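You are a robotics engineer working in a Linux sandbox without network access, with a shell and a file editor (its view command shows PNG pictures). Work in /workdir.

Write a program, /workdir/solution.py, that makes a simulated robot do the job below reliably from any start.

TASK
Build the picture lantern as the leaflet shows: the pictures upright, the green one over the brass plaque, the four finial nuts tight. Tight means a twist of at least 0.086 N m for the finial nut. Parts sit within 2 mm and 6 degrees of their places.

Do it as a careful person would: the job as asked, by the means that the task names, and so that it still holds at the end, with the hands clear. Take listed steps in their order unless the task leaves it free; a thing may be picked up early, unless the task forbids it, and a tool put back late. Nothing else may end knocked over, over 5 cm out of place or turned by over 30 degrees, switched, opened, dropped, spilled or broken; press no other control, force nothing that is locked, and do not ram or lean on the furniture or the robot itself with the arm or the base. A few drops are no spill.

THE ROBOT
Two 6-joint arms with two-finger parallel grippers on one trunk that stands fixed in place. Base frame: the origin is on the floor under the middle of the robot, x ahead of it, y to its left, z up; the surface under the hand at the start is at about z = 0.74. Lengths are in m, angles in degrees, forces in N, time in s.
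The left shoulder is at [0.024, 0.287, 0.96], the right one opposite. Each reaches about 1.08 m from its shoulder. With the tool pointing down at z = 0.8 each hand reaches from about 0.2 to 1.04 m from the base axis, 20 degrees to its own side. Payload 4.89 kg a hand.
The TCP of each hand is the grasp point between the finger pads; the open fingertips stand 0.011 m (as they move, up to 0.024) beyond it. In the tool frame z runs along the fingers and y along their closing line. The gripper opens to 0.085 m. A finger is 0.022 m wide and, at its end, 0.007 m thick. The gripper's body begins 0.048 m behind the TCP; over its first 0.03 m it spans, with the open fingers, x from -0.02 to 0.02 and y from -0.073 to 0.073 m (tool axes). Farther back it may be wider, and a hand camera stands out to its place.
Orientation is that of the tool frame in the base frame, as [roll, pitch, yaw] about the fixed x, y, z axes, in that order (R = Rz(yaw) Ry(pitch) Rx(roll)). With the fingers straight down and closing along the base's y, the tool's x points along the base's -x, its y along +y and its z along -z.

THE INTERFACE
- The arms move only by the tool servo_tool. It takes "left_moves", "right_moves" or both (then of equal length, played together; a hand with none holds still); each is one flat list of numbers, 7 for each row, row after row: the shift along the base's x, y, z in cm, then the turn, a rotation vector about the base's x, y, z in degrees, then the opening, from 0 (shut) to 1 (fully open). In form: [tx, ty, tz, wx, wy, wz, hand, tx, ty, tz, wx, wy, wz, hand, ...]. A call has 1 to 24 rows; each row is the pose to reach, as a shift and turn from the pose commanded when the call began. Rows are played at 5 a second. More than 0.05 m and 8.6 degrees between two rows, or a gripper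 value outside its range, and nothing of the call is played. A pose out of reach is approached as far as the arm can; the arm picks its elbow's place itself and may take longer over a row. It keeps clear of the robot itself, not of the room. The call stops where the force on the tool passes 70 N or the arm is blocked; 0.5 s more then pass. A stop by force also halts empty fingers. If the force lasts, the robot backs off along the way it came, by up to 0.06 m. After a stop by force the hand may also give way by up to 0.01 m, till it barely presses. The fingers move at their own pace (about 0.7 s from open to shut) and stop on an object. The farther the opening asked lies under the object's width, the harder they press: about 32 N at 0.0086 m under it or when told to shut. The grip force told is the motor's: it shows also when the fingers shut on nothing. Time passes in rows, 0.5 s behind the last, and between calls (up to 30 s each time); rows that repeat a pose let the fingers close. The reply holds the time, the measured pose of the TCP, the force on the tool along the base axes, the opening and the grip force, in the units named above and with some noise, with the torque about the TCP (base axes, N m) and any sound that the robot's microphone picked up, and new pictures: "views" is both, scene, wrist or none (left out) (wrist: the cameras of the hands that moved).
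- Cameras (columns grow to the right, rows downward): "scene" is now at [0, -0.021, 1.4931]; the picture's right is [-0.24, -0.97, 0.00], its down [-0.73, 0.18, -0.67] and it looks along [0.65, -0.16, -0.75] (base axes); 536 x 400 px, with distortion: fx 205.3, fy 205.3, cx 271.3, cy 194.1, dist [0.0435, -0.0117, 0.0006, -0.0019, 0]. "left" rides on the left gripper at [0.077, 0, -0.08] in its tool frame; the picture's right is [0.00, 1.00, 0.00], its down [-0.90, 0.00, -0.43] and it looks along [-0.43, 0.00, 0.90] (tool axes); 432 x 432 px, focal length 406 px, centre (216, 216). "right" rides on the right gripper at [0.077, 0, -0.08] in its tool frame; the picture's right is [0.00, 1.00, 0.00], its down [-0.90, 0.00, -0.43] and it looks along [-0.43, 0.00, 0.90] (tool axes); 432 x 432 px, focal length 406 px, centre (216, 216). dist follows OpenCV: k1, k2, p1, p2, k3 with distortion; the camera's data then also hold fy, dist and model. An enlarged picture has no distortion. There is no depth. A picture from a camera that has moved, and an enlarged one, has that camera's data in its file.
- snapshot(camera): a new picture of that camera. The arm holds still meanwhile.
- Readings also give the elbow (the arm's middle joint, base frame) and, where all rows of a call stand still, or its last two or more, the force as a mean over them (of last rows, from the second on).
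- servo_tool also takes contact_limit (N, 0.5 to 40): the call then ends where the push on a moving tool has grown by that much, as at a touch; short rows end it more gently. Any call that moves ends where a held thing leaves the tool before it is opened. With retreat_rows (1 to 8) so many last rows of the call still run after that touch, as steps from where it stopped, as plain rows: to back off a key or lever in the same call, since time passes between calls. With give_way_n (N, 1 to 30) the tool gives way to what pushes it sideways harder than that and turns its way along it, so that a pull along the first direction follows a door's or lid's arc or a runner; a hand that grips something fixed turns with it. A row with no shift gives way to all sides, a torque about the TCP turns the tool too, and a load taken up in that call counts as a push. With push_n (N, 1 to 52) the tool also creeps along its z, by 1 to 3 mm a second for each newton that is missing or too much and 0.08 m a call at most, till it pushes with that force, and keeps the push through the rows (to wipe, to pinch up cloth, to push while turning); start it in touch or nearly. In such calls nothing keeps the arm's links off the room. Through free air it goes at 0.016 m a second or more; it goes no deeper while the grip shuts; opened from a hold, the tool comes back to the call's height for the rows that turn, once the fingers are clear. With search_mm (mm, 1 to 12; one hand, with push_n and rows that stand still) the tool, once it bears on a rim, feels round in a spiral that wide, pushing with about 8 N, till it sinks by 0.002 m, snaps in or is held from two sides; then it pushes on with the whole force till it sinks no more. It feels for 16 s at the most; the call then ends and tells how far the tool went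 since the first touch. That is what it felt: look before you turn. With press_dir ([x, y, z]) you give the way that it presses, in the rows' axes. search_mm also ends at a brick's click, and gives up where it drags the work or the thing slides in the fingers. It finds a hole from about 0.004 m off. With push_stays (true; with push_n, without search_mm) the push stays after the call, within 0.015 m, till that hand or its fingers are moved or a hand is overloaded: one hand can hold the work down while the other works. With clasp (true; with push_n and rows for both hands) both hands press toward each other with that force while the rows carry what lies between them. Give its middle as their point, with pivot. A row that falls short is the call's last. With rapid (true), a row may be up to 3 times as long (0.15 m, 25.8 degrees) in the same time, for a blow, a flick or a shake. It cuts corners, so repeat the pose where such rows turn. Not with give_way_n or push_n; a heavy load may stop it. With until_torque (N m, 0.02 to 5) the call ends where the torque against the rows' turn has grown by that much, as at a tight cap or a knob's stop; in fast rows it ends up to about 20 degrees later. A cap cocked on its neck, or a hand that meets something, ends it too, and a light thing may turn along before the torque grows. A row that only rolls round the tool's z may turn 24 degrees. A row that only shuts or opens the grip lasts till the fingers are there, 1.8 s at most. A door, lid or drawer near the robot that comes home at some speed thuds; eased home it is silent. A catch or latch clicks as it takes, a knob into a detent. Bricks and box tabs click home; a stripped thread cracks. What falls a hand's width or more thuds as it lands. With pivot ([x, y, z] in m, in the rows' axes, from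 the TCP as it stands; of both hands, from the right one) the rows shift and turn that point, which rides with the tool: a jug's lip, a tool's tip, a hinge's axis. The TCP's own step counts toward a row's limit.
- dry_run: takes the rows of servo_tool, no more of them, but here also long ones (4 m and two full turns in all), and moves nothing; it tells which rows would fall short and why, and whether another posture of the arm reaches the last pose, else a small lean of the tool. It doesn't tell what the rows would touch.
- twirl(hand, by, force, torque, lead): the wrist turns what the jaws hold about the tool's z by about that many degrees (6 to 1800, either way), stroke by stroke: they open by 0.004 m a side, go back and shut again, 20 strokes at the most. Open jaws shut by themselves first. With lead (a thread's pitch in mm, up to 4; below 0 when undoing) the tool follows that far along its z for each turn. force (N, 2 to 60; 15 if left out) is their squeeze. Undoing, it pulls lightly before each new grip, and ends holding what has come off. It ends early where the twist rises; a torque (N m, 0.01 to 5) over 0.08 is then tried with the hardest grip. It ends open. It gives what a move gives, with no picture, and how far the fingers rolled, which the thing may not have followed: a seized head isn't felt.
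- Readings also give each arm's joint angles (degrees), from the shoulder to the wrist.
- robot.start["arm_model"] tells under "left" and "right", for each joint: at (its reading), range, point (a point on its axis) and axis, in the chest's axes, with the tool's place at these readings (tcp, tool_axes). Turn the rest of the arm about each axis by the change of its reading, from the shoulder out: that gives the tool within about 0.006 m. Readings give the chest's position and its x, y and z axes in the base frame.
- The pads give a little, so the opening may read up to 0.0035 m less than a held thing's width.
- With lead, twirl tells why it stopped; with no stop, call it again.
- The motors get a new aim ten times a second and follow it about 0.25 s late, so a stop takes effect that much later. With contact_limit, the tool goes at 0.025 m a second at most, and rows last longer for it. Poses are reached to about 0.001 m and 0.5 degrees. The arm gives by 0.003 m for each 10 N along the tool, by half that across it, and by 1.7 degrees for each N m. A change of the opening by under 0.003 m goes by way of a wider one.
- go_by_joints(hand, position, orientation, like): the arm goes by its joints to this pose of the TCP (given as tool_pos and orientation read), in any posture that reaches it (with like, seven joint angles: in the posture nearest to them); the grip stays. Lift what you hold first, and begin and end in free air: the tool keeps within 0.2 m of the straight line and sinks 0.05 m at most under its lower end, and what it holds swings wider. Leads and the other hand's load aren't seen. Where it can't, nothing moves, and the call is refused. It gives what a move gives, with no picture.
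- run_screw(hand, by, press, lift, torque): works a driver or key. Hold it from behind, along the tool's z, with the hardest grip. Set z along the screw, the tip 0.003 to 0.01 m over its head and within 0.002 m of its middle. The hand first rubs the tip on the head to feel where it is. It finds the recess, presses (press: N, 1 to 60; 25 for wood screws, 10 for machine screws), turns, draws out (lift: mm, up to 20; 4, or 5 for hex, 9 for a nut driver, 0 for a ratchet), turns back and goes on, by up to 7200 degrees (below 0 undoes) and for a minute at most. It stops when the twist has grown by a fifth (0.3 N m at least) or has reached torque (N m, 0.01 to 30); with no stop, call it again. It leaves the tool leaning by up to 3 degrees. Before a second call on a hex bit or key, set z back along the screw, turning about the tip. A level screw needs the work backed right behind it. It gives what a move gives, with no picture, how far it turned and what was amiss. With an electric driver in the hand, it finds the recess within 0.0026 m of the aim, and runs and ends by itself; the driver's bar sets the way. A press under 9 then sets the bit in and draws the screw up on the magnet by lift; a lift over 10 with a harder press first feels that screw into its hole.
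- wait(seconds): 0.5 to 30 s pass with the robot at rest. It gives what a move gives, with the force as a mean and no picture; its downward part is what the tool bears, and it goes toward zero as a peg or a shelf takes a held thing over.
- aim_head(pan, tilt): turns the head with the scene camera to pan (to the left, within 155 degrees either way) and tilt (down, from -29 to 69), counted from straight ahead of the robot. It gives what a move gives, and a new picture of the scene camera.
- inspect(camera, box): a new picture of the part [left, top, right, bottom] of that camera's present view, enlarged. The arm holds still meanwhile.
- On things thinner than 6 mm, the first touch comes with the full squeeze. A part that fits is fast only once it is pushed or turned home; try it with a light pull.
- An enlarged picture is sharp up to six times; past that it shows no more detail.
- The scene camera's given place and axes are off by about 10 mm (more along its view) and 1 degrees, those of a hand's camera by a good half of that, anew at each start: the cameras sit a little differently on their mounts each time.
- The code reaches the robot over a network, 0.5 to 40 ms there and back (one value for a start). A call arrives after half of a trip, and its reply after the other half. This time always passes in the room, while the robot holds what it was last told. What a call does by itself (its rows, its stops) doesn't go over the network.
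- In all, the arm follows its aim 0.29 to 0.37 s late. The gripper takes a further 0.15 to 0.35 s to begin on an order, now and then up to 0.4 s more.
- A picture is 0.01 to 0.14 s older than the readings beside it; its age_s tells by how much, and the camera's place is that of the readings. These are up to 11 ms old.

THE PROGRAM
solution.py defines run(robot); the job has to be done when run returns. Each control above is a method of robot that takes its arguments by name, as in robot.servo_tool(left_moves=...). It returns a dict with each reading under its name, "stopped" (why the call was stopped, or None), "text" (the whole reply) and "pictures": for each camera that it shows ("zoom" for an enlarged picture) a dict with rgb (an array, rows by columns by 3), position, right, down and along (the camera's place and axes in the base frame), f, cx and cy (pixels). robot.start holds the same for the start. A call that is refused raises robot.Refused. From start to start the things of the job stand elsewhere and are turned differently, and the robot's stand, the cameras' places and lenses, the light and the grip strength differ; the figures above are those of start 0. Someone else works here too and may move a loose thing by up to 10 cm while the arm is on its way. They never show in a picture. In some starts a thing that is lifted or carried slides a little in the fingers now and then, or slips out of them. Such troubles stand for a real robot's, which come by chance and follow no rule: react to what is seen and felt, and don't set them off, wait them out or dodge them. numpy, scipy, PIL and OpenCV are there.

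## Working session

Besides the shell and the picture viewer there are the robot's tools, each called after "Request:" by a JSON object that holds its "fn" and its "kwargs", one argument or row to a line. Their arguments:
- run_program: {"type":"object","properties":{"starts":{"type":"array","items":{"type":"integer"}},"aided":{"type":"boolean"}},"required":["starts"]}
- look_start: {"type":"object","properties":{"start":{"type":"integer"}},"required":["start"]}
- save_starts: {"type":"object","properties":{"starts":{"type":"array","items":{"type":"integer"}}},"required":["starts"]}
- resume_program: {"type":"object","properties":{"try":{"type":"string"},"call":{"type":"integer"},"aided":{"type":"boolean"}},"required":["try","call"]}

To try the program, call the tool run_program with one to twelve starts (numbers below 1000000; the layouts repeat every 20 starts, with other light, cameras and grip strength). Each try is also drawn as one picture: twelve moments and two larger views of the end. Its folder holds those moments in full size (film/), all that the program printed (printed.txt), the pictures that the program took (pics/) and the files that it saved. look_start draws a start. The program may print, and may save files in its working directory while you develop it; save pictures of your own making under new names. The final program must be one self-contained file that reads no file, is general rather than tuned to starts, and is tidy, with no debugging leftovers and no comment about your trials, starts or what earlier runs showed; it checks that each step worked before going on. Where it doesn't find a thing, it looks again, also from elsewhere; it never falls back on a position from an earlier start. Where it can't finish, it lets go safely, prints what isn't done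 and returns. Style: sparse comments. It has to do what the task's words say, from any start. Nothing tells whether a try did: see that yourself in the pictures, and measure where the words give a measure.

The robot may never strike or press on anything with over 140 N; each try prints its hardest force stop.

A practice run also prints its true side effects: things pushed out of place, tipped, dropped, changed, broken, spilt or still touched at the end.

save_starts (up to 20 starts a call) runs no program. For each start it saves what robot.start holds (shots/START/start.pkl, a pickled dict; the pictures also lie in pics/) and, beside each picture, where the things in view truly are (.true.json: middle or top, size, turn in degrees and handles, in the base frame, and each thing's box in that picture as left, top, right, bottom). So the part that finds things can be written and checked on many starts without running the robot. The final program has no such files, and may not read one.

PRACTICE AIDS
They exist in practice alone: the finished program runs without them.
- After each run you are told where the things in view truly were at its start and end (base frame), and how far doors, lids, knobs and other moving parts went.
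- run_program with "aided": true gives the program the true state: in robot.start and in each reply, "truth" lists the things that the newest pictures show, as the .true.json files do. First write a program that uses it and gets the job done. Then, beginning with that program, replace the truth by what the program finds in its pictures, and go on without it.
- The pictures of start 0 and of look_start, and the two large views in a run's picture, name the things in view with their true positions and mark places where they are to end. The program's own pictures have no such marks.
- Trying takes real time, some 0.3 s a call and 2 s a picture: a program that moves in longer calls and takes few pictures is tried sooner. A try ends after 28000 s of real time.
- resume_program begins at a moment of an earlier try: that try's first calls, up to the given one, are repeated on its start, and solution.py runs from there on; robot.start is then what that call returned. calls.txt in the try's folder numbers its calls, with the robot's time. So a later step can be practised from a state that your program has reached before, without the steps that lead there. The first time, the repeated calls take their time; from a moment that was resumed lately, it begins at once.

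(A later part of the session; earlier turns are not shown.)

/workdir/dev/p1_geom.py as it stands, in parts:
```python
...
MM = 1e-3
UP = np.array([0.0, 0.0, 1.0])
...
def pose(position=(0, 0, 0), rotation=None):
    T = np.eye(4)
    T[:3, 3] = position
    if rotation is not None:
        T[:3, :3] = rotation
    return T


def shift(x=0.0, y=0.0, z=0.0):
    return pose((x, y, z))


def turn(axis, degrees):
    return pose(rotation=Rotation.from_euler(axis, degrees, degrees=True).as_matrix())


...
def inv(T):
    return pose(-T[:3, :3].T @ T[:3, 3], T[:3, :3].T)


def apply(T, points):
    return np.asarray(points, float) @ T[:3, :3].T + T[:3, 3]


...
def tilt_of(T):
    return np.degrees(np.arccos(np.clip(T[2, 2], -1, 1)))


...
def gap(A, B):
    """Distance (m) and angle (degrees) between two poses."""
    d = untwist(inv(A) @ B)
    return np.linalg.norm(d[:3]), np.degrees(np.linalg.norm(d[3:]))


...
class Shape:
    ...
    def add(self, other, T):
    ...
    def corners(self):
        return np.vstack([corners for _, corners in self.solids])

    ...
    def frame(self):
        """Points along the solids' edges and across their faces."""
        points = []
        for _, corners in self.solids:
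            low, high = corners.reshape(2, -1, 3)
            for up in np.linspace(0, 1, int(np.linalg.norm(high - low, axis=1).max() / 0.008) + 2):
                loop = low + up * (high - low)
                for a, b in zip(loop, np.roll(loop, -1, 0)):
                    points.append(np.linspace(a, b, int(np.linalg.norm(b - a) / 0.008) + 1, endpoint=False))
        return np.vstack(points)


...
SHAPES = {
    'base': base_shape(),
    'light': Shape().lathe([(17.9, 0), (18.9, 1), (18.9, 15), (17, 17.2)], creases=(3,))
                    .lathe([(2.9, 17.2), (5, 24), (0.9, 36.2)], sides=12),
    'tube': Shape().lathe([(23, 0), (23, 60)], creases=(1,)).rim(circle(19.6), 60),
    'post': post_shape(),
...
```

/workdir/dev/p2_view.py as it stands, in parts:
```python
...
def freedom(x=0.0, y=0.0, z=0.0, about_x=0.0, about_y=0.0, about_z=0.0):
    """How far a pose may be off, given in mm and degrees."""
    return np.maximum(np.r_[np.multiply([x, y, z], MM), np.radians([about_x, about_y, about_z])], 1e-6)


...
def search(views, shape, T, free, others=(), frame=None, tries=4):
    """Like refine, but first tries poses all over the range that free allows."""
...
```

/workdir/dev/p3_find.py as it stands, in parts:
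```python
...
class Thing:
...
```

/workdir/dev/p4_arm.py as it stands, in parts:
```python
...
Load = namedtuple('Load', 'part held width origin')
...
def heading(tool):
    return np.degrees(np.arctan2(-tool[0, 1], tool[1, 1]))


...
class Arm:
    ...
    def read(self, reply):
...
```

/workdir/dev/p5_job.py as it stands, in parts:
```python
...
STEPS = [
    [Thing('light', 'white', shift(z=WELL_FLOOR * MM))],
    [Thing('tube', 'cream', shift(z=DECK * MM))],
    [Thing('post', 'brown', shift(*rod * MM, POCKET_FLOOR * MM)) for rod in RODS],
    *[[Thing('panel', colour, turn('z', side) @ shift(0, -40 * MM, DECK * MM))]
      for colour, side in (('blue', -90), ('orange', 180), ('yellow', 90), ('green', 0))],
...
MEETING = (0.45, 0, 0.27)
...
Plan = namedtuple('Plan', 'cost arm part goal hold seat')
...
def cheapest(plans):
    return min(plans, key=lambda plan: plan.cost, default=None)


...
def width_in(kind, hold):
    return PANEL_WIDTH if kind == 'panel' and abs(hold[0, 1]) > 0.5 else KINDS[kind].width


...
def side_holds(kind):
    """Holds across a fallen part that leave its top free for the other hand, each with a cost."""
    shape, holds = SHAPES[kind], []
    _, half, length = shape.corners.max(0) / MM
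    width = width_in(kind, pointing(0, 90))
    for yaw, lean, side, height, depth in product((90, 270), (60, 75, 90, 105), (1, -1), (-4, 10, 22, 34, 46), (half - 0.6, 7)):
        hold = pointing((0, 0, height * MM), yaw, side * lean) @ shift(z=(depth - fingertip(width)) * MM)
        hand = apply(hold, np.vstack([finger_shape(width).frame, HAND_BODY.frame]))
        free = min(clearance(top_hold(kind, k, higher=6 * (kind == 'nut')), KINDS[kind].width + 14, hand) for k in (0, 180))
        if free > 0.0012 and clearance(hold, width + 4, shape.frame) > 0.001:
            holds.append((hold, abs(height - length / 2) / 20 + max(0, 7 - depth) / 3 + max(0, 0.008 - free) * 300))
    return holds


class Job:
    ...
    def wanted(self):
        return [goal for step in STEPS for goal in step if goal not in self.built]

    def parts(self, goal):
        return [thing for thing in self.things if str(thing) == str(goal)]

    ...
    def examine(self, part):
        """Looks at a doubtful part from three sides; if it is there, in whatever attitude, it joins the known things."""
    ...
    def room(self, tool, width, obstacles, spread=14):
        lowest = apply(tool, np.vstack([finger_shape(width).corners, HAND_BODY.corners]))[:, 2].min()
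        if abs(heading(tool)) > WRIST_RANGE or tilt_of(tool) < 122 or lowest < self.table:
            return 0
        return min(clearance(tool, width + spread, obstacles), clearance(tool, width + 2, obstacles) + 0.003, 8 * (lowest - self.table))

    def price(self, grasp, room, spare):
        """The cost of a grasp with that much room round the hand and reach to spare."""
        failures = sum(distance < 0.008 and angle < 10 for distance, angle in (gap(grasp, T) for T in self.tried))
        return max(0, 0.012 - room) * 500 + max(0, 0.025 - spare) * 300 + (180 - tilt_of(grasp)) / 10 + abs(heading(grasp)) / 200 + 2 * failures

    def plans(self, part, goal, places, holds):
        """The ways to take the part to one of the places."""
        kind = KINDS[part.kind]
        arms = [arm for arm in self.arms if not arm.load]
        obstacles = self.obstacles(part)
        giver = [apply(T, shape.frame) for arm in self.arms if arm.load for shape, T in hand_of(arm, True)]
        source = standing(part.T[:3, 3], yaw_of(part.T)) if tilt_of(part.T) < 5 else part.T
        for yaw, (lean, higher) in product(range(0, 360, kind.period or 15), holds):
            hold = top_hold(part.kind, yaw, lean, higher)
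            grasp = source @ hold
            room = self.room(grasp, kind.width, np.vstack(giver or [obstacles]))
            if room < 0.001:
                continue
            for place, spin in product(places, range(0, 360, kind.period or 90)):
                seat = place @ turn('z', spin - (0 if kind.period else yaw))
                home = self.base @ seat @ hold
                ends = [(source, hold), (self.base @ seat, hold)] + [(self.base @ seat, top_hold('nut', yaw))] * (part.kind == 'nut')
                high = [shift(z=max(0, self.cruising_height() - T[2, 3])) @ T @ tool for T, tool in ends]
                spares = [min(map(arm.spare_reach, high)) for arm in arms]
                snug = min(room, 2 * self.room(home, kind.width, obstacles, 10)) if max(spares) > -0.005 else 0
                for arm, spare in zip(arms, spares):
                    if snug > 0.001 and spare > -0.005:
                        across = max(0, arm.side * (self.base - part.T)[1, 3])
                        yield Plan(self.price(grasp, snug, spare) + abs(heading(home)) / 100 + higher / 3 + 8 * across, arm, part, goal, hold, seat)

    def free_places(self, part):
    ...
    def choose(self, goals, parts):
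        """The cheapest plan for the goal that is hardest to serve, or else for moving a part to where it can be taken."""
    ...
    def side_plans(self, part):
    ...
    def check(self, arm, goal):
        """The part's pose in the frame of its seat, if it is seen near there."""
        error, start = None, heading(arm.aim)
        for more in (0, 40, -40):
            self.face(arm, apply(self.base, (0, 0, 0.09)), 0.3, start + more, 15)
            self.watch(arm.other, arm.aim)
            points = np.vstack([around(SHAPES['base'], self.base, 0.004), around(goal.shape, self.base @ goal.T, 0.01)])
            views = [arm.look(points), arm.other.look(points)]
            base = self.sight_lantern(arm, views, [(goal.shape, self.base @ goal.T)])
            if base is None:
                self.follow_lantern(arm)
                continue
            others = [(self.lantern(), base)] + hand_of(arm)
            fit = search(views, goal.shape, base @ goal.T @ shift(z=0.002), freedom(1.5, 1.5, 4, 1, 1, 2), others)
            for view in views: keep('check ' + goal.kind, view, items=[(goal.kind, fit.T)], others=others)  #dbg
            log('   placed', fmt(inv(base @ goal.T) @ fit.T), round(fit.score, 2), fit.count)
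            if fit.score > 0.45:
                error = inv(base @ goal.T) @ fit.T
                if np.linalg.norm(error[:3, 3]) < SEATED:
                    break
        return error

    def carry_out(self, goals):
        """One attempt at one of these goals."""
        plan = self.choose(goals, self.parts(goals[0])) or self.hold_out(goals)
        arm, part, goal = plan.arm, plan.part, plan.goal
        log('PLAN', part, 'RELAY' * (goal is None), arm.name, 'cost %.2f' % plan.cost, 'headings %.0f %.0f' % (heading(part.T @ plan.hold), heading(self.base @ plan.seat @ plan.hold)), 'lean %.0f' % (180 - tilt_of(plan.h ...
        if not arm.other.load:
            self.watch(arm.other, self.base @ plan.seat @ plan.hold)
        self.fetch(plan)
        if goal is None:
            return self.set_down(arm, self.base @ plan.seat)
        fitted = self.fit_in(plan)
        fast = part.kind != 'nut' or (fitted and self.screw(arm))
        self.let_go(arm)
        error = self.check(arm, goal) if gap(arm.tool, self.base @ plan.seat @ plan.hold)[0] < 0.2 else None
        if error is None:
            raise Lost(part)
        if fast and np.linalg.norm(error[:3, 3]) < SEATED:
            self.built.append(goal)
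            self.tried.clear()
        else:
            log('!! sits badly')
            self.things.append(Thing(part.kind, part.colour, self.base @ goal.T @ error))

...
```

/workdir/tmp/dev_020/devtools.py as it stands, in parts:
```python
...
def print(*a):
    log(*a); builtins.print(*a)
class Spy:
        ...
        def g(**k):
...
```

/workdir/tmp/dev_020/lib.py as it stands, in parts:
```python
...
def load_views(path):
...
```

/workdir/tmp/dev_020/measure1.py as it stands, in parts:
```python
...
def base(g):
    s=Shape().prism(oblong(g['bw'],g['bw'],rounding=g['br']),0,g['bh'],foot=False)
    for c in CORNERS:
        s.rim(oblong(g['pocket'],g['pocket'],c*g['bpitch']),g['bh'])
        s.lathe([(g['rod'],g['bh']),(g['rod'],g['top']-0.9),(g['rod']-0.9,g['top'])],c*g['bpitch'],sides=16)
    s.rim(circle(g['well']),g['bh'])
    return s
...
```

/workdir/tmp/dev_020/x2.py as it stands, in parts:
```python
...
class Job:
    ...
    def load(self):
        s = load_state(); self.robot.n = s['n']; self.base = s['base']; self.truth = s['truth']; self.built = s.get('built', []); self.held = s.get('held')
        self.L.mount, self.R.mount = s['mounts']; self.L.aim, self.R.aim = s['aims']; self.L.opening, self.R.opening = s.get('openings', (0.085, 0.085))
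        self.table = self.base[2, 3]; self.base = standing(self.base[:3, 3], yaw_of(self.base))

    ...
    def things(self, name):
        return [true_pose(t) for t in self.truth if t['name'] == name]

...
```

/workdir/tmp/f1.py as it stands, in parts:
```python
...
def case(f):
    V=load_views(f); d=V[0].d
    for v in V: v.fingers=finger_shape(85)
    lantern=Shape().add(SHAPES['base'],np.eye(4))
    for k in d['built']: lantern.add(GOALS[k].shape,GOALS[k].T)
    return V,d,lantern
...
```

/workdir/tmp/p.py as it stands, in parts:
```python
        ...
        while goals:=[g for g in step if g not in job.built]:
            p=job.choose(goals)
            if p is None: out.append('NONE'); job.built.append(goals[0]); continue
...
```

```bash
cd /workdir && python3 - <<'E'
def rep(a,b,n=1):
    global s
    assert s.count(a)==n,(a,s.count(a))
    s=s.replace(a,b)
p='dev/p1_geom.py'; s=open(p).read()
rep('''            for up in np.linspace(0, 1, int(np.linalg.norm(high - low, axis=1).max() / 0.008) + 2):
                loop = low + up * (high - low)
                for a, b in zip(loop, np.roll(loop, -1, 0)):
                    points.append(np.linspace(a, b, int(np.linalg.norm(b - a) / 0.008) + 1, endpoint=False))
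''','''            for start, end in ((low, high), (high, high.mean(0))):
                for share in np.linspace(0, 1, int(np.linalg.norm(end - start, axis=1).max() / 0.008) + 2)[int(start is high):]:
                    loop = start + share * (end - start)
                    for a, b in zip(loop, np.roll(loop, -1, 0)):
                        points.append(np.linspace(a, b, int(np.linalg.norm(b - a) / 0.008) + 1, endpoint=False))
''')
open(p,'w').write(s)
p='dev/p5_job.py'; s=open(p).read()
rep("if gap(arm.tool, self.base @ plan.seat @ plan.hold)[0] < 0.2 else None","if np.linalg.norm((arm.tool - self.base @ plan.seat)[:2, 3]) < 0.04 else None")
open(p,'w').write(s)
s=open('tmp/p.py').read()
rep("p=job.choose(goals)","p=job.choose(goals,job.parts(goals[0]))")
open('tmp/p.py','w').write(s)
E
cat > tmp/g1.py <<'E'
exec(open('/workdir/dev/lib.py').read())
print({k:len(s.frame) for k,s in SHAPES.items()})
for k in ('post','panel','nut','tube','light'):
    t0=time.time(); H=side_holds(k); print(k,len(H),'%.1fs'%(time.time()-t0),sorted({(round(180-tilt_of(h)),round(apply(h,(0,0,0.023))[2]*1000),round(float(c),1)) for h,c in H})[:30])
# false scores of check
GOALS=[g for st in STEPS for g in st]
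for r in ('020_start111','020_start115'):
    V=load_views('runs/%s/views.pkl'%r); S=[v for v in V if v.tag.startswith('sight')]; C=[v for v in V if v.tag.startswith('check')]
    out=[]
    for a,b in zip(S[::2],S[1::2]):
        kind=a.tag.split()[1]; c=[v for v in C if v.d['n']>a.d['n']][0]; T=c.items[0][1]; base=a.items[1][1]
        goal=min([g for g in GOALS if g.kind==kind],key=lambda g:np.linalg.norm((base@g.T-T)[:3,3]))
        sc=[search([a,b],goal.shape,base@goal.T@shift(z=z),freedom(1.5,1.5,4,1,1,2),a.others+[a.items[0]]).score for z in (0.002,)]
        out.append('%s %s'%(kind,np.round(sc,2)))
    print(r,out)
E
python3 tmp/g1.py & python3 tmp/p.py 100 101 102 104; wait
```

```text
{'base': 1632, 'light': 360, 'tube': 252, 'post': 316, 'panel': 268, 'roof': 716, 'nut': 168, 'rack': 1080, 'board': 524, 'leaflet': 7092}
post 116 0.4s [(60, -8, 2.4), (60, -7, 2.4), (60, 6, 2.5), (60, 7, 2.3), (60, 19, 2.9), (75, -6, 2.4), (75, 8, 1.7), (75, 8, 2.3), (75, 8, 2.6), (75, 20, 1.1), (75, 20, 2.9), (75, 32, 1.7), (75, 32, 1.9), (90, -4, 2.4), (90, 10, 1.7), (90, 22, 1.1), (90, 34, 0.5), (90, 46, 1.5), (105, -2, 2.4), (105, 12, 1.7), (105, 24, 1.1), (105, 36, 0.5), (105, 48, 0.4), (105, 48, 0.6)]
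panel 122 0.4s [(60, -11, 2.3), (60, -8, 4.2), (60, 3, 1.6), (60, 6, 3.5), (60, 15, 2.5), (60, 18, 3.4), (75, -8, 2.3), (75, -6, 4.2), (75, 6, 1.6), (75, 6, 2.8), (75, 8, 3.5), (75, 18, 1.0), (75, 20, 2.9), (75, 20, 4.3), (75, 30, 0.4), (75, 32, 2.3), (75, 42, 0.2), (75, 44, 2.1), (90, -4, 2.3), (90, -4, 4.2), (90, 10, 1.6), (90, 10, 3.5), (90, 22, 1.0), (90, 22, 2.9), (90, 34, 0.4), (90, 34, 2.3), (90, 46, 0.2), (90, 46, 2.1), (105, -2, 4.2), (105, 0, 2.3)]
nut 16 0.3s [(90, -4, 2.5), (105, -2, 1.4), (105, -2, 1.5)]
tube 90 0.4s [(75, -10, 2.4), (75, -6, 1.7), (75, 8, 1.7), (75, 20, 1.1), (75, 32, 1.2), (90, -4, 1.7), (90, 10, 1.0), (90, 22, 0.5), (90, 22, 1.9), (90, 34, 0.3), (90, 34, 2.0), (90, 46, 0.9), (90, 46, 2.6), (105, -2, 1.7), (105, 2, 1.7), (105, 12, 1.0), (105, 16, 1.0), (105, 24, 0.4), (105, 28, 0.7), (105, 36, 0.2), (105, 40, 1.7), (105, 48, 1.3), (105, 52, 2.4)]
light 64 0.4s [(75, -9, 2.9), (75, -6, 2.2), (75, 5, 2.4), (75, 8, 2.1), (90, -4, 2.1), (90, -4, 2.8), (90, 10, 1.4), (90, 10, 2.1), (90, 22, 1.2), (90, 22, 1.9), (105, -2, 1.6), (105, 1, 2.2), (105, 12, 1.2), (105, 15, 2.1), (105, 24, 1.3), (105, 27, 1.9), (105, 36, 1.9), (105, 39, 2.5)]
020_start111 ['light [0.33]', 'tube [0.15]', 'post [0.27]', 'post [0.31]', 'post [0.46]', 'post [0.33]', 'panel [0.18]', 'panel [0.34]', 'panel [0.33]', 'panel [0.36]', 'panel [0.36]', 'roof [0.46]', 'nut [0.04]', 'nut [0.07]', 'nut [0.07]', 'nut [0.11]', 'nut [0.11]', 'nut [0.1]']
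020_start115 ['light [0.38]', 'tube [0.2]', 'post [0.25]', 'post [0.29]', 'post [0.31]', 'post [0.31]', 'panel [0.23]', 'panel [0.15]', 'panel [0.33]', 'panel [0.33]', 'roof [0.4]', 'nut [0.14]', 'nut [0.12]', 'nut [0.11]', 'nut [0.05]']
    plaque [0.061 0.036 0.838 0.3  ] [39. 73. 39.  0.]
100 yawerr -1 9+17s ligL 2.0 -5/5, tubR 0.1 -6/5, posR 0.4 75/5, posR 0.1 -14/5, posR 0.4 75/5, posR 0.1 -14/5, bluL 3.8 -0/-85, oraL 3.0 -0/5, yelL 5.6 -0/-85*, greL 4.8 0/5*, rooR 0.1 -15/5, nutR 2.7 -4/5, nutL 2.4 -2/5, nutL 2.4 -2/5, nutL 2.5 -5/5
    plaque [0.061 0.3   0.061 0.818] [39.  0. 39. 39.]
101 yawerr 0 6+13s ligR 2.1 -1/18, tubR 0.2 -6/18, posR 0.6 -79/18, posR 0.6 -81/18, posR 0.6 -81/18, posR 0.2 9/18, bluL 3.7 7/-72, oraL 3.2 7/18, yelL 3.7 7/-72, greL 3.2 7/18, rooR 0.2 -13/18, nutR 2.6 1/18, nutR 2.6 -2/18, nutR 2.6 8/18, nutR 4.1 71/18*
    plaque [0.024 0.3   0.3   0.762] [117.   0.   0. 117.]
102 yawerr -0 6+11s ligR 2.4 -1/-40, tubR 0.4 2/-40, posR 2.3 89/50*, posR 1.8 -0/-40*, posR 0.9 -90/-40, posR 0.4 -0/-40, bluL 3.5 18/-40, oraL 6.5 18/50*, yelL 3.5 18/-40, greL 3.6 18/50, rooR 0.4 -1/-40, nutL 7.0 -1/-40, nutR 2.8 2/-40, nutL 2.8 -3/-40, nutL 2.8 -4/-40
    plaque [0.061 0.036 0.519 0.3  ] [39. 74. 90.  0.]
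104 yawerr -1 6+14s ligL 2.3 5/-34, tubR 0.3 1/-34, posR 2.4 -88/56*, posR 2.0 1/56*, posR 0.8 -88/-34, posR 0.3 0/-34, bluL 3.7 -27/56, oraL 3.5 -27/-34, yelL 3.7 -27/56, greL 3.5 -27/-34, rooR 0.4 -11/-34, nutL 2.7 -2/-34, nutL 2.7 -6/-34, nutR 2.7 0/-34, nutL 2.8 -7/-34
```

```bash
cd /workdir && python3 - <<'E'
def rep(a,b,n=1):
    global s
    assert s.count(a)==n,(a,s.count(a))
    s=s.replace(a,b)
p='dev/p5_job.py'; s=open(p).read()
rep('''                snug = min(room, 2 * self.room(home, kind.width, obstacles, 10)) if max(spares) > -0.005 else 0
                for arm, spare in zip(arms, spares):
                    if snug > 0.001 and spare > -0.005:
                        across = max(0, arm.side * (self.base - part.T)[1, 3])
                        yield Plan(self.price(grasp, snug, spare) + abs(heading(home)) / 100 + higher / 3 + 8 * across, arm, part, goal, hold, seat)
''','''                snug = self.room(home, kind.width, obstacles, 10) if max(spares) > -0.005 else 0
                cost = max(0, 0.006 - snug) * 1000 + abs(heading(home)) / 100 + higher / 3
                for arm, spare in zip(arms, spares):
                    if snug > 0.0005 and spare > -0.005:
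                        across = max(0, arm.side * (self.base - part.T)[1, 3])
                        yield Plan(cost + self.price(grasp, room, spare) + 8 * across, arm, part, goal, hold, seat)
''')
rep("        if free > 0.0012 and clearance","        if height < 0.56 * length and free > 0.0012 and clearance")
rep("            if fit.score > 0.45:\n                error","            if fit.score > 0.53:\n                error")
open(p,'w').write(s)
E
cat > tmp/g2.py <<'E'
import sys
__name__='x'
exec(open('/workdir/tmp/f1.py').read())
def log(*a):
    if 'examine' in a[0] or 'upright' in a[0]: print(*a)
def keep(*a,**k): pass
class R: start=pickle.load(open('shots/0/start.pkl','rb'))
for f in sorted(glob.glob('tmp/cases/*.pkl')):
    V,d,lantern=case(f); kind,colour=d['part']
    if kind not in sys.argv[1:] or not d['mine'] or (d['mine'][0]['tilt']<5 and 'up' not in sys.argv): continue
    m=d['mine'][0]; job=Job(R); job.base,job.table,job.built=d['base'],d['table'],[GOALS[k] for k in d['built']]
    job.things=[Thing(k,c,T) for k,c,T in d['known'] if not (k==kind and k!='panel' and 0)]
    for a in job.arms: a.side_room=0.8
    W=[v for v in V if v.tag=='close']; job.face=lambda *a:None
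    for a in job.arms: a.look=lambda *a,it=iter(W): next(it)
    h=SHAPES[kind].corners[:,2].max()/2
    guess=pose(np.array(m['centre'])+[0.002,-0.001,0])@turn('z',m['yaw']+3)@(turn('x',160) if m['tilt']>5 else np.eye(4))@shift(z=-h)
    if m['tilt']<=5: guess[2,3]=m['foot_top_z'][0]
    print(f[-10:-4],'truth',m['centre'],m['tilt'],end=' '); n=len(job.things); job.examine(Thing(kind,colour,guess))
    if len(job.things)==n: print('   NOT FOUND'); continue
    part=job.things[-1]; goals=[g for g in job.wanted() if str(g)==str(part)][:1]
    t0=time.time(); p=job.choose(goals,[part]); msg='      -> err %.1f tilt %.0f '%(1000*np.linalg.norm(part.middle-m['centre']),tilt_of(part.T))
    def say(p): return '%s%s cost %.1f heading %.0f tilt %.0f hold %.0f'%('RELAY '*(p.goal is None and p.seat is not None),p.arm.name,p.cost,heading(part.T@p.hold),180-tilt_of(part.T@p.hold),180-tilt_of(p.hold))
    if p: print(msg,'direct',say(p)); continue
    p=cheapest(job.side_plans(part))
    if not p: print(msg,'NO PLAN'); continue
    msg+='side '+say(p)+' z%.0f'%(1000*apply(p.hold,(0,0,.02))[2]); arm=p.arm
    slant = pose(np.add(MEETING, job.table * UP)) @ turn('x', arm.side * (180 - tilt_of(p.hold)) / 2) @ shift(z=-p.hold[2, 3])
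    arm.tool=arm.aim=max((slant @ turn('z', k) @ p.hold for k in (0, 180)), key=tilt_of); arm.width=width_in(kind,p.hold)*MM
    arm.load=Load(part,inv(p.hold),arm.width,part.T); job.things.remove(part); part.T=arm.tool@arm.load.held
    q=job.choose(goals,[part]); print(msg,'| meet heading %.0f |'%heading(arm.tool),say(q) if q else 'NO TAKER','%.0fs'%(time.time()-t0),flush=True)
E
(python3 tmp/g2.py panel > tmp/o1.txt 2>&1 &) ; python3 tmp/g2.py post nut roof | cut -c1-220; sleep 5; cut -c1-220 tmp/o1.txt
```

```text
123_02 truth [0.785, -0.251, 0.749] 90    examine post tilt 160 [ 0.787 -0.252  0.749] 1.0 -> 0.71 [ 768.95 -291.61  748.69] mm [-89.93  -0.8  -21.68] deg
      -> err 0.4 tilt 90 side right cost 5.9 heading 68 tilt 1 hold 90 z34 | meet heading -90 | left cost 5.1 heading 90 tilt 45 hold 0 1s
123_03 truth [0.584, -0.042, 0.749] 90    examine post tilt 160 [ 0.586 -0.043  0.749] 1.0 -> 0.65 [560.87  -4.7  748.91] mm [ -90.19    0.68 -147.71] deg
      -> err 0.5 tilt 90 side right cost 0.8 heading -58 tilt 1 hold 90 z34 | meet heading 90 | left cost 3.8 heading 90 tilt 31 hold 14 0s
123_04 truth [0.703, -0.11, 0.749] 90    examine post tilt 160 [ 0.705 -0.111  0.749] 1.0 -> 0.61 [663.07 -90.74 749.26] mm [90.33 -0.23 64.59] deg
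      -> err 0.4 tilt 90  NO PLAN
123_12 truth [0.617, 0.042, 0.749] 90    examine nut tilt 160 [0.619 0.041 0.749] 1.0 -> 0.84 [605.6   46.92 748.86] mm [90.11  5.56 65.66] deg
      -> err 0.3 tilt 90  NO PLAN
125_03 truth [0.859, -0.262, 0.753] 96    examine post tilt 160 [ 0.861 -0.263  0.753] 1.0 -> 0.71 [ 822.4  -284.57  757.78] mm [ 96.     0.67 121.49] deg
      -> err 0.8 tilt 96 side right cost 1.7 heading 31 tilt 6 hold 90 z46 | meet heading 90 | left cost 8.6 heading 90 tilt 31 hold 14 0s
125_04 truth [0.833, -0.205, 0.753] 96    examine post tilt 160 [ 0.835 -0.206  0.753] 1.0 -> 0.7 [ 821.69 -284.49  757.74] mm [ 96.27   0.56 121.45] deg
      -> err 62.4 tilt 96 side right cost 1.7 heading 31 tilt 6 hold 90 z46 | meet heading 90 | left cost 8.6 heading 90 tilt 31 hold 14 0s
126_02 truth [0.791, -0.335, 0.754] 96    examine post tilt 160 [ 0.793 -0.336  0.754] 1.0 -> 0.63 [ 748.14 -344.48  748.83] mm [ 83.96   1.01 102.61] deg
      -> err 0.6 tilt 96 side right cost 1.5 heading 13 tilt 6 hold 90 z46 | meet heading -90 | left cost 8.9 heading -0 tilt 45 hold 0 0s
126_04 truth [0.885, -0.272, 0.754] 96    examine post tilt 160 [ 0.887 -0.273  0.754] 1.0 -> 0.65 [ 843.31 -286.46  758.27] mm [ 96.36   4.63 108.92] deg
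      -> err 0.9 tilt 96 side right cost 1.0 heading 19 tilt 10 hold 105 z47 | meet heading 90 | left cost 7.9 heading -0 tilt 53 hold 0 0s
126_11 truth [0.651, 0.179, 0.749] 90    examine nut tilt 160 [0.653 0.178 0.749] 1.0 -> 0.42 [641.18 184.7  755.03] mm [-116.7    -2.72 -125.86] deg
      -> err 1.5 tilt 117  NO PLAN
128_02 truth [0.7, -0.114, 0.754] 96    examine post tilt 160 [ 0.702 -0.115  0.754] 1.0 -> 0.71 [694.59 -71.17 748.92] mm [83.75  0.41  7.17] deg
      -> err 0.6 tilt 96 side right cost 1.5 heading -83 tilt 9 hold 105 z47 | meet heading -90 | left cost 8.4 heading 0 tilt 52 hold 0 0s
128_03 truth [0.752, -0.225, 0.753] 96    examine post tilt 160 [ 0.754 -0.226  0.753] 1.0 -> 0.78 [ 791.71 -242.44  749.5 ] mm [  84.36   -1.39 -114.12] deg
      -> err 1.0 tilt 96  NO PLAN
128_04 truth [0.633, -0.255, 0.753] 96    examine post tilt 160 [ 0.635 -0.256  0.753] 1.0 -> 0.68 [ 591.94 -269.17  748.89] mm [ 84.23   3.16 108.21] deg
      -> err 0.6 tilt 96 side right cost 1.7 heading 18 tilt 7 hold 90 z46 | meet heading -90 | left cost 9.4 heading -0 tilt 45 hold 0 0s
128_12 truth [0.413, 0.148, 0.749] 90    examine nut tilt 160 [0.415 0.147 0.749] 1.0 -> 0.86 [422.88 155.82 749.41] mm [ 90.43   5.18 -51.92] deg
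      -> err 0.3 tilt 90 side left cost 6.1 heading 38 tilt 5 hold 90 z-4 | meet heading 90 | right cost 11.2 heading 21 tilt 43 hold 14 1s
129_02 truth [0.604, -0.116, 0.755] 90    examine post tilt 160 [ 0.606 -0.117  0.755] 1.0 -> 0.56 [ 559.96 -115.01  755.15] mm [90.16  0.27 89.04] deg
      -> err 0.3 tilt 90 side right cost 6.5 heading -1 tilt 0 hold 90 z-4 | meet heading 90 | left cost 3.9 heading 90 tilt 31 hold 14 0s
129_03 truth [0.651, -0.202, 0.752] 90    examine post tilt 160 [ 0.653 -0.203  0.752] 1.0 -> 0.45 [ 659.79 -158.7   757.91] mm [90.76 -1.61 -8.28] deg
      -> err 5.9 tilt 91 side right cost 4.8 heading 82 tilt 2 hold 90 z34 | meet heading -90 | left cost 5.5 heading 90 tilt 45 hold 0 0s
129_04 truth [0.661, -0.11, 0.752] 90    examine post tilt 160 [ 0.663 -0.111  0.752] 1.0 -> 0.5 [659.9  -65.57 749.64] mm [ 90.09 -19.82   0.2 ] deg
      -> err 2.6 tilt 90  NO PLAN
129_10 truth [0.583, -0.158, 0.769] 9    examine roof tilt 160 [ 0.585 -0.159  0.769] 1.0 -> 0.9 [ 585.24 -157.18  758.51] mm [-171.95   -1.96  -83.88] deg
      -> err 30.7 tilt 172  NO PLAN
131_12 truth [0.478, -0.107, 0.749] 90    examine nut tilt 160 [ 0.48  -0.108  0.749] 1.0 -> 0.8 [ 468.31 -114.27  749.31] mm [ 90.26  -7.28 127.97] deg
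      -> err 0.5 tilt 90 side right cost 8.0 heading 38 tilt 7 hold 90 z-4 | meet heading 90 | left cost 11.4 heading -21 tilt 43 hold 14 1s
123_06 truth [0.689, -0.014, 0.762] 90    examine blue panel tilt 160 [ 0.691 -0.015  0.762] 1.0 -> 0.1 [765.49  38.2  738.3 ] mm [-26.11  -8.39  91.32] deg
   NOT FOUND
123_07 truth [0.654, 0.113, 0.766] 90    examine orange panel tilt 160 [0.656 0.112 0.766] 1.0 -> 0.67 [654.77  83.1  743.48] mm [-91.2   -0.15 -11.06] deg
      -> err 27.2 tilt 91  NO PLAN
123_08 truth [0.663, 0.226, 0.766] 90    examine yellow panel tilt 160 [0.665 0.225 0.766] 1.0 -> 0.87 [673.33 263.7  738.3 ] mm [88.54  3.84 -2.76] deg
      -> err 28.2 tilt 89  NO PLAN
125_07 truth [0.818, 0.116, 0.793] 42    examine orange panel tilt 160 [0.82  0.115 0.793] 1.0 -> 0.74 [813.16  89.61 761.55] mm [ 42.04  -0.11 169.  ] deg
      -> err 1.2 tilt 42  NO PLAN
125_08 truth [0.824, 0.18, 0.783] 23    examine yellow panel tilt 160 [0.826 0.179 0.783] 1.0 -> 0.57 [821.21 164.35 745.01] mm [ 22.67  -0.06 169.15] deg
      -> err 0.4 tilt 23  direct left cost 2.4 heading -11 tilt 23 hold 0
126_06 truth [0.721, 0.281, 0.793] 42    examine blue panel tilt 160 [0.723 0.28  0.793] 1.0 -> 0.51 [717.59 254.26 760.62] mm [ 41.65   1.25 170.79] deg
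      -> err 1.5 tilt 42 side left cost 7.2 heading 81 tilt 18 hold 60 z19 | meet heading -90 | right cost 6.3 heading -0 tilt 30 hold 0 0s
127_07 truth [0.647, 0.178, 0.78] 17    examine orange panel tilt 160 [0.649 0.177 0.78 ] 1.0 -> 0.68 [654.59 185.4  740.31] mm [-16.24   0.97 140.84] deg
      -> err 1.2 tilt 16  NO PLAN
127_08 truth [0.661, 0.429, 0.793] 42    examine yellow panel tilt 160 [0.663 0.428 0.793] 1.0 -> 0.83 [660.72 456.4  761.69] mm [42.32  0.    0.21] deg
      -> err 0.8 tilt 42 side left cost 3.1 heading -90 tilt 33 hold 75 z43 | meet heading -90 | right cost 6.8 heading 0 tilt 38 hold 0 0s
127_09 truth [0.663, 0.372, 0.795] 34    examine green panel tilt 160 [0.665 0.371 0.795] 1.0 -> 0.75 [663.26 349.65 760.19] mm [  32.94    0.03 -179.58] deg
      -> err 0.2 tilt 33  direct left cost 7.1 heading 0 tilt 33 hold 0
128_06 truth [0.582, 0.296, 0.797] 18    examine blue panel tilt 160 [0.584 0.295 0.797] 1.0 -> 0.79 [581.07 283.05 757.88] mm [ 18.43  -0.03 176.52] deg
      -> err 0.3 tilt 18  direct left cost 7.6 heading -3 tilt 18 hold 0
128_07 truth [0.562, 0.116, 0.754] 78    examine orange panel tilt 160 [0.564 0.115 0.754] 1.0 -> 0.88 [565.35 156.17 745.14] mm [-77.72  -0.13 175.01] deg
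      -> err 0.3 tilt 78 side left cost 2.2 heading -95 tilt 3 hold 75 z19 | meet heading -90 | right cost 4.1 heading -0 tilt 38 hold 0 0s
129_06 truth [0.326, 0.126, 0.742] 90    examine blue panel tilt 160 [0.328 0.125 0.742] 1.0 -> 0.72 [288.3  108.4  741.01] mm [-89.44   0.16 -64.74] deg
      -> err 0.6 tilt 89  NO PLAN
129_07 truth [0.595, 0.111, 0.752] 75    examine orange panel tilt 160 [0.597 0.11  0.752] 1.0 -> 0.78 [599.36 150.95 739.95] mm [74.17 -0.02 -5.59] deg
      -> err 0.9 tilt 74 side left cost 4.0 heading -96 tilt 16 hold 90 z46 | meet heading -90 | right cost 4.8 heading -0 tilt 45 hold 0 0s
```

```bash
cd /workdir && ls && wc -l dev/*.py && cat dev/p1_geom.py
```

```text
dev
pics
runs
shots
solution.py
start0
tmp
    14 dev/build.py
    57 dev/devtools.py
    68 dev/e_drop.py
    38 dev/lib.py
    44 dev/meas.py
    91 dev/measure1.py
    42 dev/measure2.py
    65 dev/measure3.py
    38 dev/measure4.py
    28 dev/measure5.py
    39 dev/mlib.py
   268 dev/p1_geom.py
   220 dev/p2_view.py
   218 dev/p3_find.py
   158 dev/p4_arm.py
   790 dev/p5_job.py
    11 dev/sheet.py
    22 dev/t1.py
    21 dev/x1.py
   189 dev/x2.py
  2421 total
"""Builds the picture lantern with two arms, guided by edge models fitted to the hand cameras' pictures."""
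from collections import namedtuple
from contextlib import suppress
from functools import cached_property, lru_cache
from itertools import product

import cv2
import numpy as np
from scipy.optimize import least_squares
from scipy.spatial.distance import cdist
from scipy.spatial.transform import Rotation

MM = 1e-3
UP = np.array([0.0, 0.0, 1.0])
QUARTER_TURN = np.array([[0, 1], [-1, 0]])


# ---------------------------------------------------------------- poses (4 x 4 matrices)

def pose(position=(0, 0, 0), rotation=None):
    T = np.eye(4)
    T[:3, 3] = position
    if rotation is not None:
        T[:3, :3] = rotation
    return T


def shift(x=0.0, y=0.0, z=0.0):
    return pose((x, y, z))


def turn(axis, degrees):
    return pose(rotation=Rotation.from_euler(axis, degrees, degrees=True).as_matrix())


def twist(six):
    return pose(six[:3], Rotation.from_rotvec(six[3:]).as_matrix())


def untwist(T):
    return np.r_[T[:3, 3], Rotation.from_matrix(T[:3, :3]).as_rotvec()]


def inv(T):
    return pose(-T[:3, :3].T @ T[:3, 3], T[:3, :3].T)


def apply(T, points):
    return np.asarray(points, float) @ T[:3, :3].T + T[:3, 3]


def unit(v):
    v = np.asarray(v, float)
    return v / np.maximum(np.linalg.norm(v, axis=-1, keepdims=True), 1e-12)


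def wrap(degrees, period=360.0):
    return (degrees + period / 2) % period - period / 2


def yaw_of(T):
    return np.degrees(np.arctan2(T[1, 0], T[0, 0]))


def tilt_of(T):
    return np.degrees(np.arccos(np.clip(T[2, 2], -1, 1)))


def standing(position, yaw=0.0):
    return pose(position) @ turn('z', yaw)


def gap(A, B):
    """Distance (m) and angle (degrees) between two poses."""
    d = untwist(inv(A) @ B)
    return np.linalg.norm(d[:3]), np.degrees(np.linalg.norm(d[3:]))


# ---------------------------------------------------------------- shapes of the parts (built in mm)

class Shape:
    """Edges with the normals of their two faces, and convex solids that hide what lies behind them."""

    def __init__(self):
        self.edges = np.zeros((0, 13))
        self.solids = []

    def lines(self, a, b, normal1, normal2, crease):
        columns = [np.broadcast_to(c, np.shape(a)) for c in (a * MM, b * MM, normal1, normal2)]
        self.edges = np.vstack([self.edges, np.column_stack(columns + [np.full(len(a), crease)])])
        return self

    def rim(self, outline, z):
        loop = np.c_[outline, np.full(len(outline), z)]
        return self.lines(loop, np.roll(loop, -1, 0), UP, UP, True)

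    def loft(self, rings, creases=(), foot=True, solid=True):
        """A skin over rings of (outline, z), from the bottom up."""
        loops = [np.c_[outline, np.full(len(outline), z)] for outline, z in rings]
        faces = [-UP] + [unit(np.cross(np.roll(a, -1, 0) - a, b - a)) for a, b in zip(loops, loops[1:])] + [UP]
        for k, loop in enumerate(loops):
            if k or foot:
                self.lines(loop, np.roll(loop, -1, 0), faces[k], faces[k + 1], k in creases)
            if k:
                self.lines(loops[k - 1], loop, np.roll(faces[k], 1, 0), faces[k], False)
        if solid:
            for (low, z0), (high, z1) in zip(rings, rings[1:]):
                every = max(1, len(low) // 12) if len(low) > 20 else 1
                if z1 > z0:
                    self.solid(low[::every], z0, z1, high[::every])
        return self

    def solid(self, low, z0, z1, high=None):
        high = np.c_[low if high is None else high, np.full(len(low), z1)] * MM
        low = np.c_[low, np.full(len(low), z0)] * MM
        normals = unit(np.cross(np.roll(low, -1, 0) - low, high - low))
        planes = np.vstack([np.c_[normals, np.sum(normals * low, 1)], [0, 0, 1, z1 * MM], [0, 0, -1, -z0 * MM]])
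        self.solids.append((planes, np.vstack([low, high])))
        return self

    def prism(self, outline, z0, z1, foot=True):
        return self.loft([(outline, z0), (outline, z1)], creases=(1,), foot=foot)

    def lathe(self, profile, at=(0, 0), sides=36, **options):
        return self.loft([(circle(radius, at, sides), z) for radius, z in profile], **options)

    def add(self, other, T):
        R = T[:3, :3]
        a, b, n1, n2, crease = np.split(other.edges, [3, 6, 9, 12], 1)
        self.edges = np.vstack([self.edges, np.c_[apply(T, a), apply(T, b), n1 @ R.T, n2 @ R.T, crease]])
        for planes, corners in other.solids:
            normals = planes[:, :3] @ R.T
            self.solids.append((np.c_[normals, planes[:, 3] + normals @ T[:3, 3]], apply(T, corners)))
        return self

    @property
    def corners(self):
        return np.vstack([corners for _, corners in self.solids])

    def distance(self, points):
        """How far outside the solids each point lies, at the least."""
        return np.min([np.max(points @ planes[:, :3].T - planes[:, 3], 1) for planes, _ in self.solids], 0)

    @cached_property
    def filling(self):
        """Points scattered through the solids, more of them toward the outside."""
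        low, high = self.corners.min(0), self.corners.max(0)
        points = low + (high - low) * (0.02 + 0.96 * np.random.default_rng(0).beta(0.6, 0.6, (3000, 3)))
        return points[self.distance(points) < 0]

    @cached_property
    def frame(self):
        """Points along the solids' edges and across their faces."""
        points = []
        for _, corners in self.solids:
            low, high = corners.reshape(2, -1, 3)
            for start, end in ((low, high), (high, high.mean(0))):
                for share in np.linspace(0, 1, int(np.linalg.norm(end - start, axis=1).max() / 0.008) + 2)[int(start is high):]:
                    loop = start + share * (end - start)
                    for a, b in zip(loop, np.roll(loop, -1, 0)):
                        points.append(np.linspace(a, b, int(np.linalg.norm(b - a) / 0.008) + 1, endpoint=False))
        return np.vstack(points)


QUADRANTS = np.array([[1, 1], [-1, 1], [-1, -1], [1, -1]])


def circle(radius, at=(0, 0), sides=32):
    angles = np.arange(sides) * 2 * np.pi / sides
    return np.c_[np.cos(angles), np.sin(angles)] * radius + at


def oblong(length, width, at=(0, 0), rounding=0.0):
    corners = QUADRANTS * [length / 2 - rounding, width / 2 - rounding] + at
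    if not rounding:
        return corners
    arcs = np.radians(90 * np.arange(4)[:, None] + np.linspace(0, 90, 4))
    return (corners[:, None] + rounding * np.stack([np.cos(arcs), np.sin(arcs)], -1)).reshape(-1, 2)


RODS = QUADRANTS * 40.0
DECK, WELL_FLOOR, POCKET_FLOOR, EAVES, ROOF_TOP, ROD_TOP = 20.0, 16.0, 16.0, 104.0, 109.6, 119.0
POST_LENGTH, PANEL_WIDTH, PANEL_HEIGHT, PANEL_THICKNESS, THREAD_PITCH = 88.0, 69.0, 83.0, 3.8, 0.8


def base_shape():
    shape = Shape().prism(oblong(112, 112, rounding=6), 0, DECK, foot=False).rim(circle(19.35), DECK)
    for rod in RODS:
        shape.rim(oblong(18.6, 18.6, rod), DECK)
        shape.lathe([(2.3, POCKET_FLOOR), (2.3, 108), (2.5, 108), (2.5, ROD_TOP - 0.9), (1.6, ROD_TOP)], rod, 12)
    return shape


def post_shape():
    def section(half):
        side = np.array([[half, -half], [half, -2.3], [5, -2.3], [5, 2.3], [half, 2.3]])
        return np.vstack([side @ np.linalg.matrix_power(QUARTER_TURN, k) for k in range(4)])

    rings = [(section(8.2), 0), (section(8.95), 1.5), (section(8.95), POST_LENGTH - 1.5), (section(8.2), POST_LENGTH)]
    shape = Shape().loft(rings, creases=(3,), solid=False).rim(circle(2.95, sides=16), POST_LENGTH)
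    shape.solid(oblong(10, 10), 0, POST_LENGTH)
    for k, quadrant in enumerate(QUADRANTS):
        shape.solid(oblong(6.65, 6.65, quadrant * 5.625), 1, POST_LENGTH - 1)
        lips = np.array([[8.95, -2.3, 2], [8.95, 2.3, 2]])
        shape.add(Shape().lines(lips, lips + (POST_LENGTH - 4) * UP, (1, 0, 0), (1, 0, 0), True), turn('z', 90 * k))
    return shape


def panel_shape():
    half, cut = PANEL_WIDTH / 2, 2.0
    face = np.array([[half - cut, 0], [half, cut], [half, PANEL_HEIGHT], [-half, PANEL_HEIGHT], [-half, cut], [cut - half, 0]])
    sheet = Shape().loft([(face, -PANEL_THICKNESS / 2), (face, PANEL_THICKNESS / 2)], creases=(0, 1))
    sheet.edges[-len(face):, 12] = True
    return Shape().add(sheet, turn('x', 90))


def roof_shape():
    thickness = ROOF_TOP - EAVES
    shape = Shape().prism(oblong(108, 108, rounding=6), 0, thickness, foot=False).rim(circle(32.5), thickness)
    for rod in RODS:
        shape.rim(circle(2.95, rod, 16), thickness)
    shape.solid(circle(32, sides=12), thickness, 14, circle(10, sides=12))
    return shape.lathe([(9, 14), (9, 36.3), (5.7, 40)], sides=24, creases=(2,), foot=False)


def rack_shape():
    shape = Shape().prism(oblong(60, 210), 0, 5, foot=False)
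    for slot in RACK_SLOTS:
        shape.solid(oblong(54, 17, (0, slot)), 5, 24)
    return shape


RACK_SLOTS = (np.arange(4) - 1.5) * 52.5
BOARD_PEGS = (np.arange(4) - 1.5) * 45.0
RACK_FLOOR, BOARD_TOP = 5.0, 8.0
SHAPES = {
    'base': base_shape(),
    'light': Shape().lathe([(17.9, 0), (18.9, 1), (18.9, 15), (17, 17.2)], creases=(3,))
                    .lathe([(2.9, 17.2), (5, 24), (0.9, 36.2)], sides=12),
    'tube': Shape().lathe([(23, 0), (23, 60)], creases=(1,)).rim(circle(19.6), 60),
    'post': post_shape(),
    'panel': panel_shape(),
    'roof': roof_shape(),
    'nut': Shape().lathe([(8.85, 0), (8.9, 13.9), (7.55, 19), (3.15, 23.7), (2, 25)], sides=24),
    'rack': rack_shape(),
    'board': Shape().prism(oblong(50, 180), 0, BOARD_TOP, foot=False),
    'leaflet': Shape().loft([(oblong(300, 422), 0), (oblong(2, 422), 260)], creases=(1,)),
}


def fingertip(width):
    """How far beyond the TCP the fingers end at that opening (both in mm)."""
    return np.sqrt(57 ** 2 - (width / 2 - 5.5) ** 2) - 33


@lru_cache(maxsize=64)
def finger_shape(width):
    shape, half, tip = Shape(), width / 2, fingertip(width)
    for side in (1, -1):
        shape.solid(oblong(23, 8, (0, side * (half + 3.5))), tip - 40, tip)
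        shape.solid(oblong(17, 14, (0, side * (half + 7))), tip - 40, tip - 6)
        shape.solid(oblong(40, 72, (0, side * 36)), -80, tip - 38, oblong(32, 33, (0, side * (half + 15.5))))
    return shape


HAND_BODY = (Shape().solid(oblong(40, 86), -100, -47, oblong(36, 44)).solid(circle(40, sides=8), -200, -100)
             .solid(circle(65, sides=8), -310, -185).solid(oblong(26, 34, (-42, 0)), -120, -81)
             .solid(oblong(66, 30, (69, 0)), -125, -80))
```

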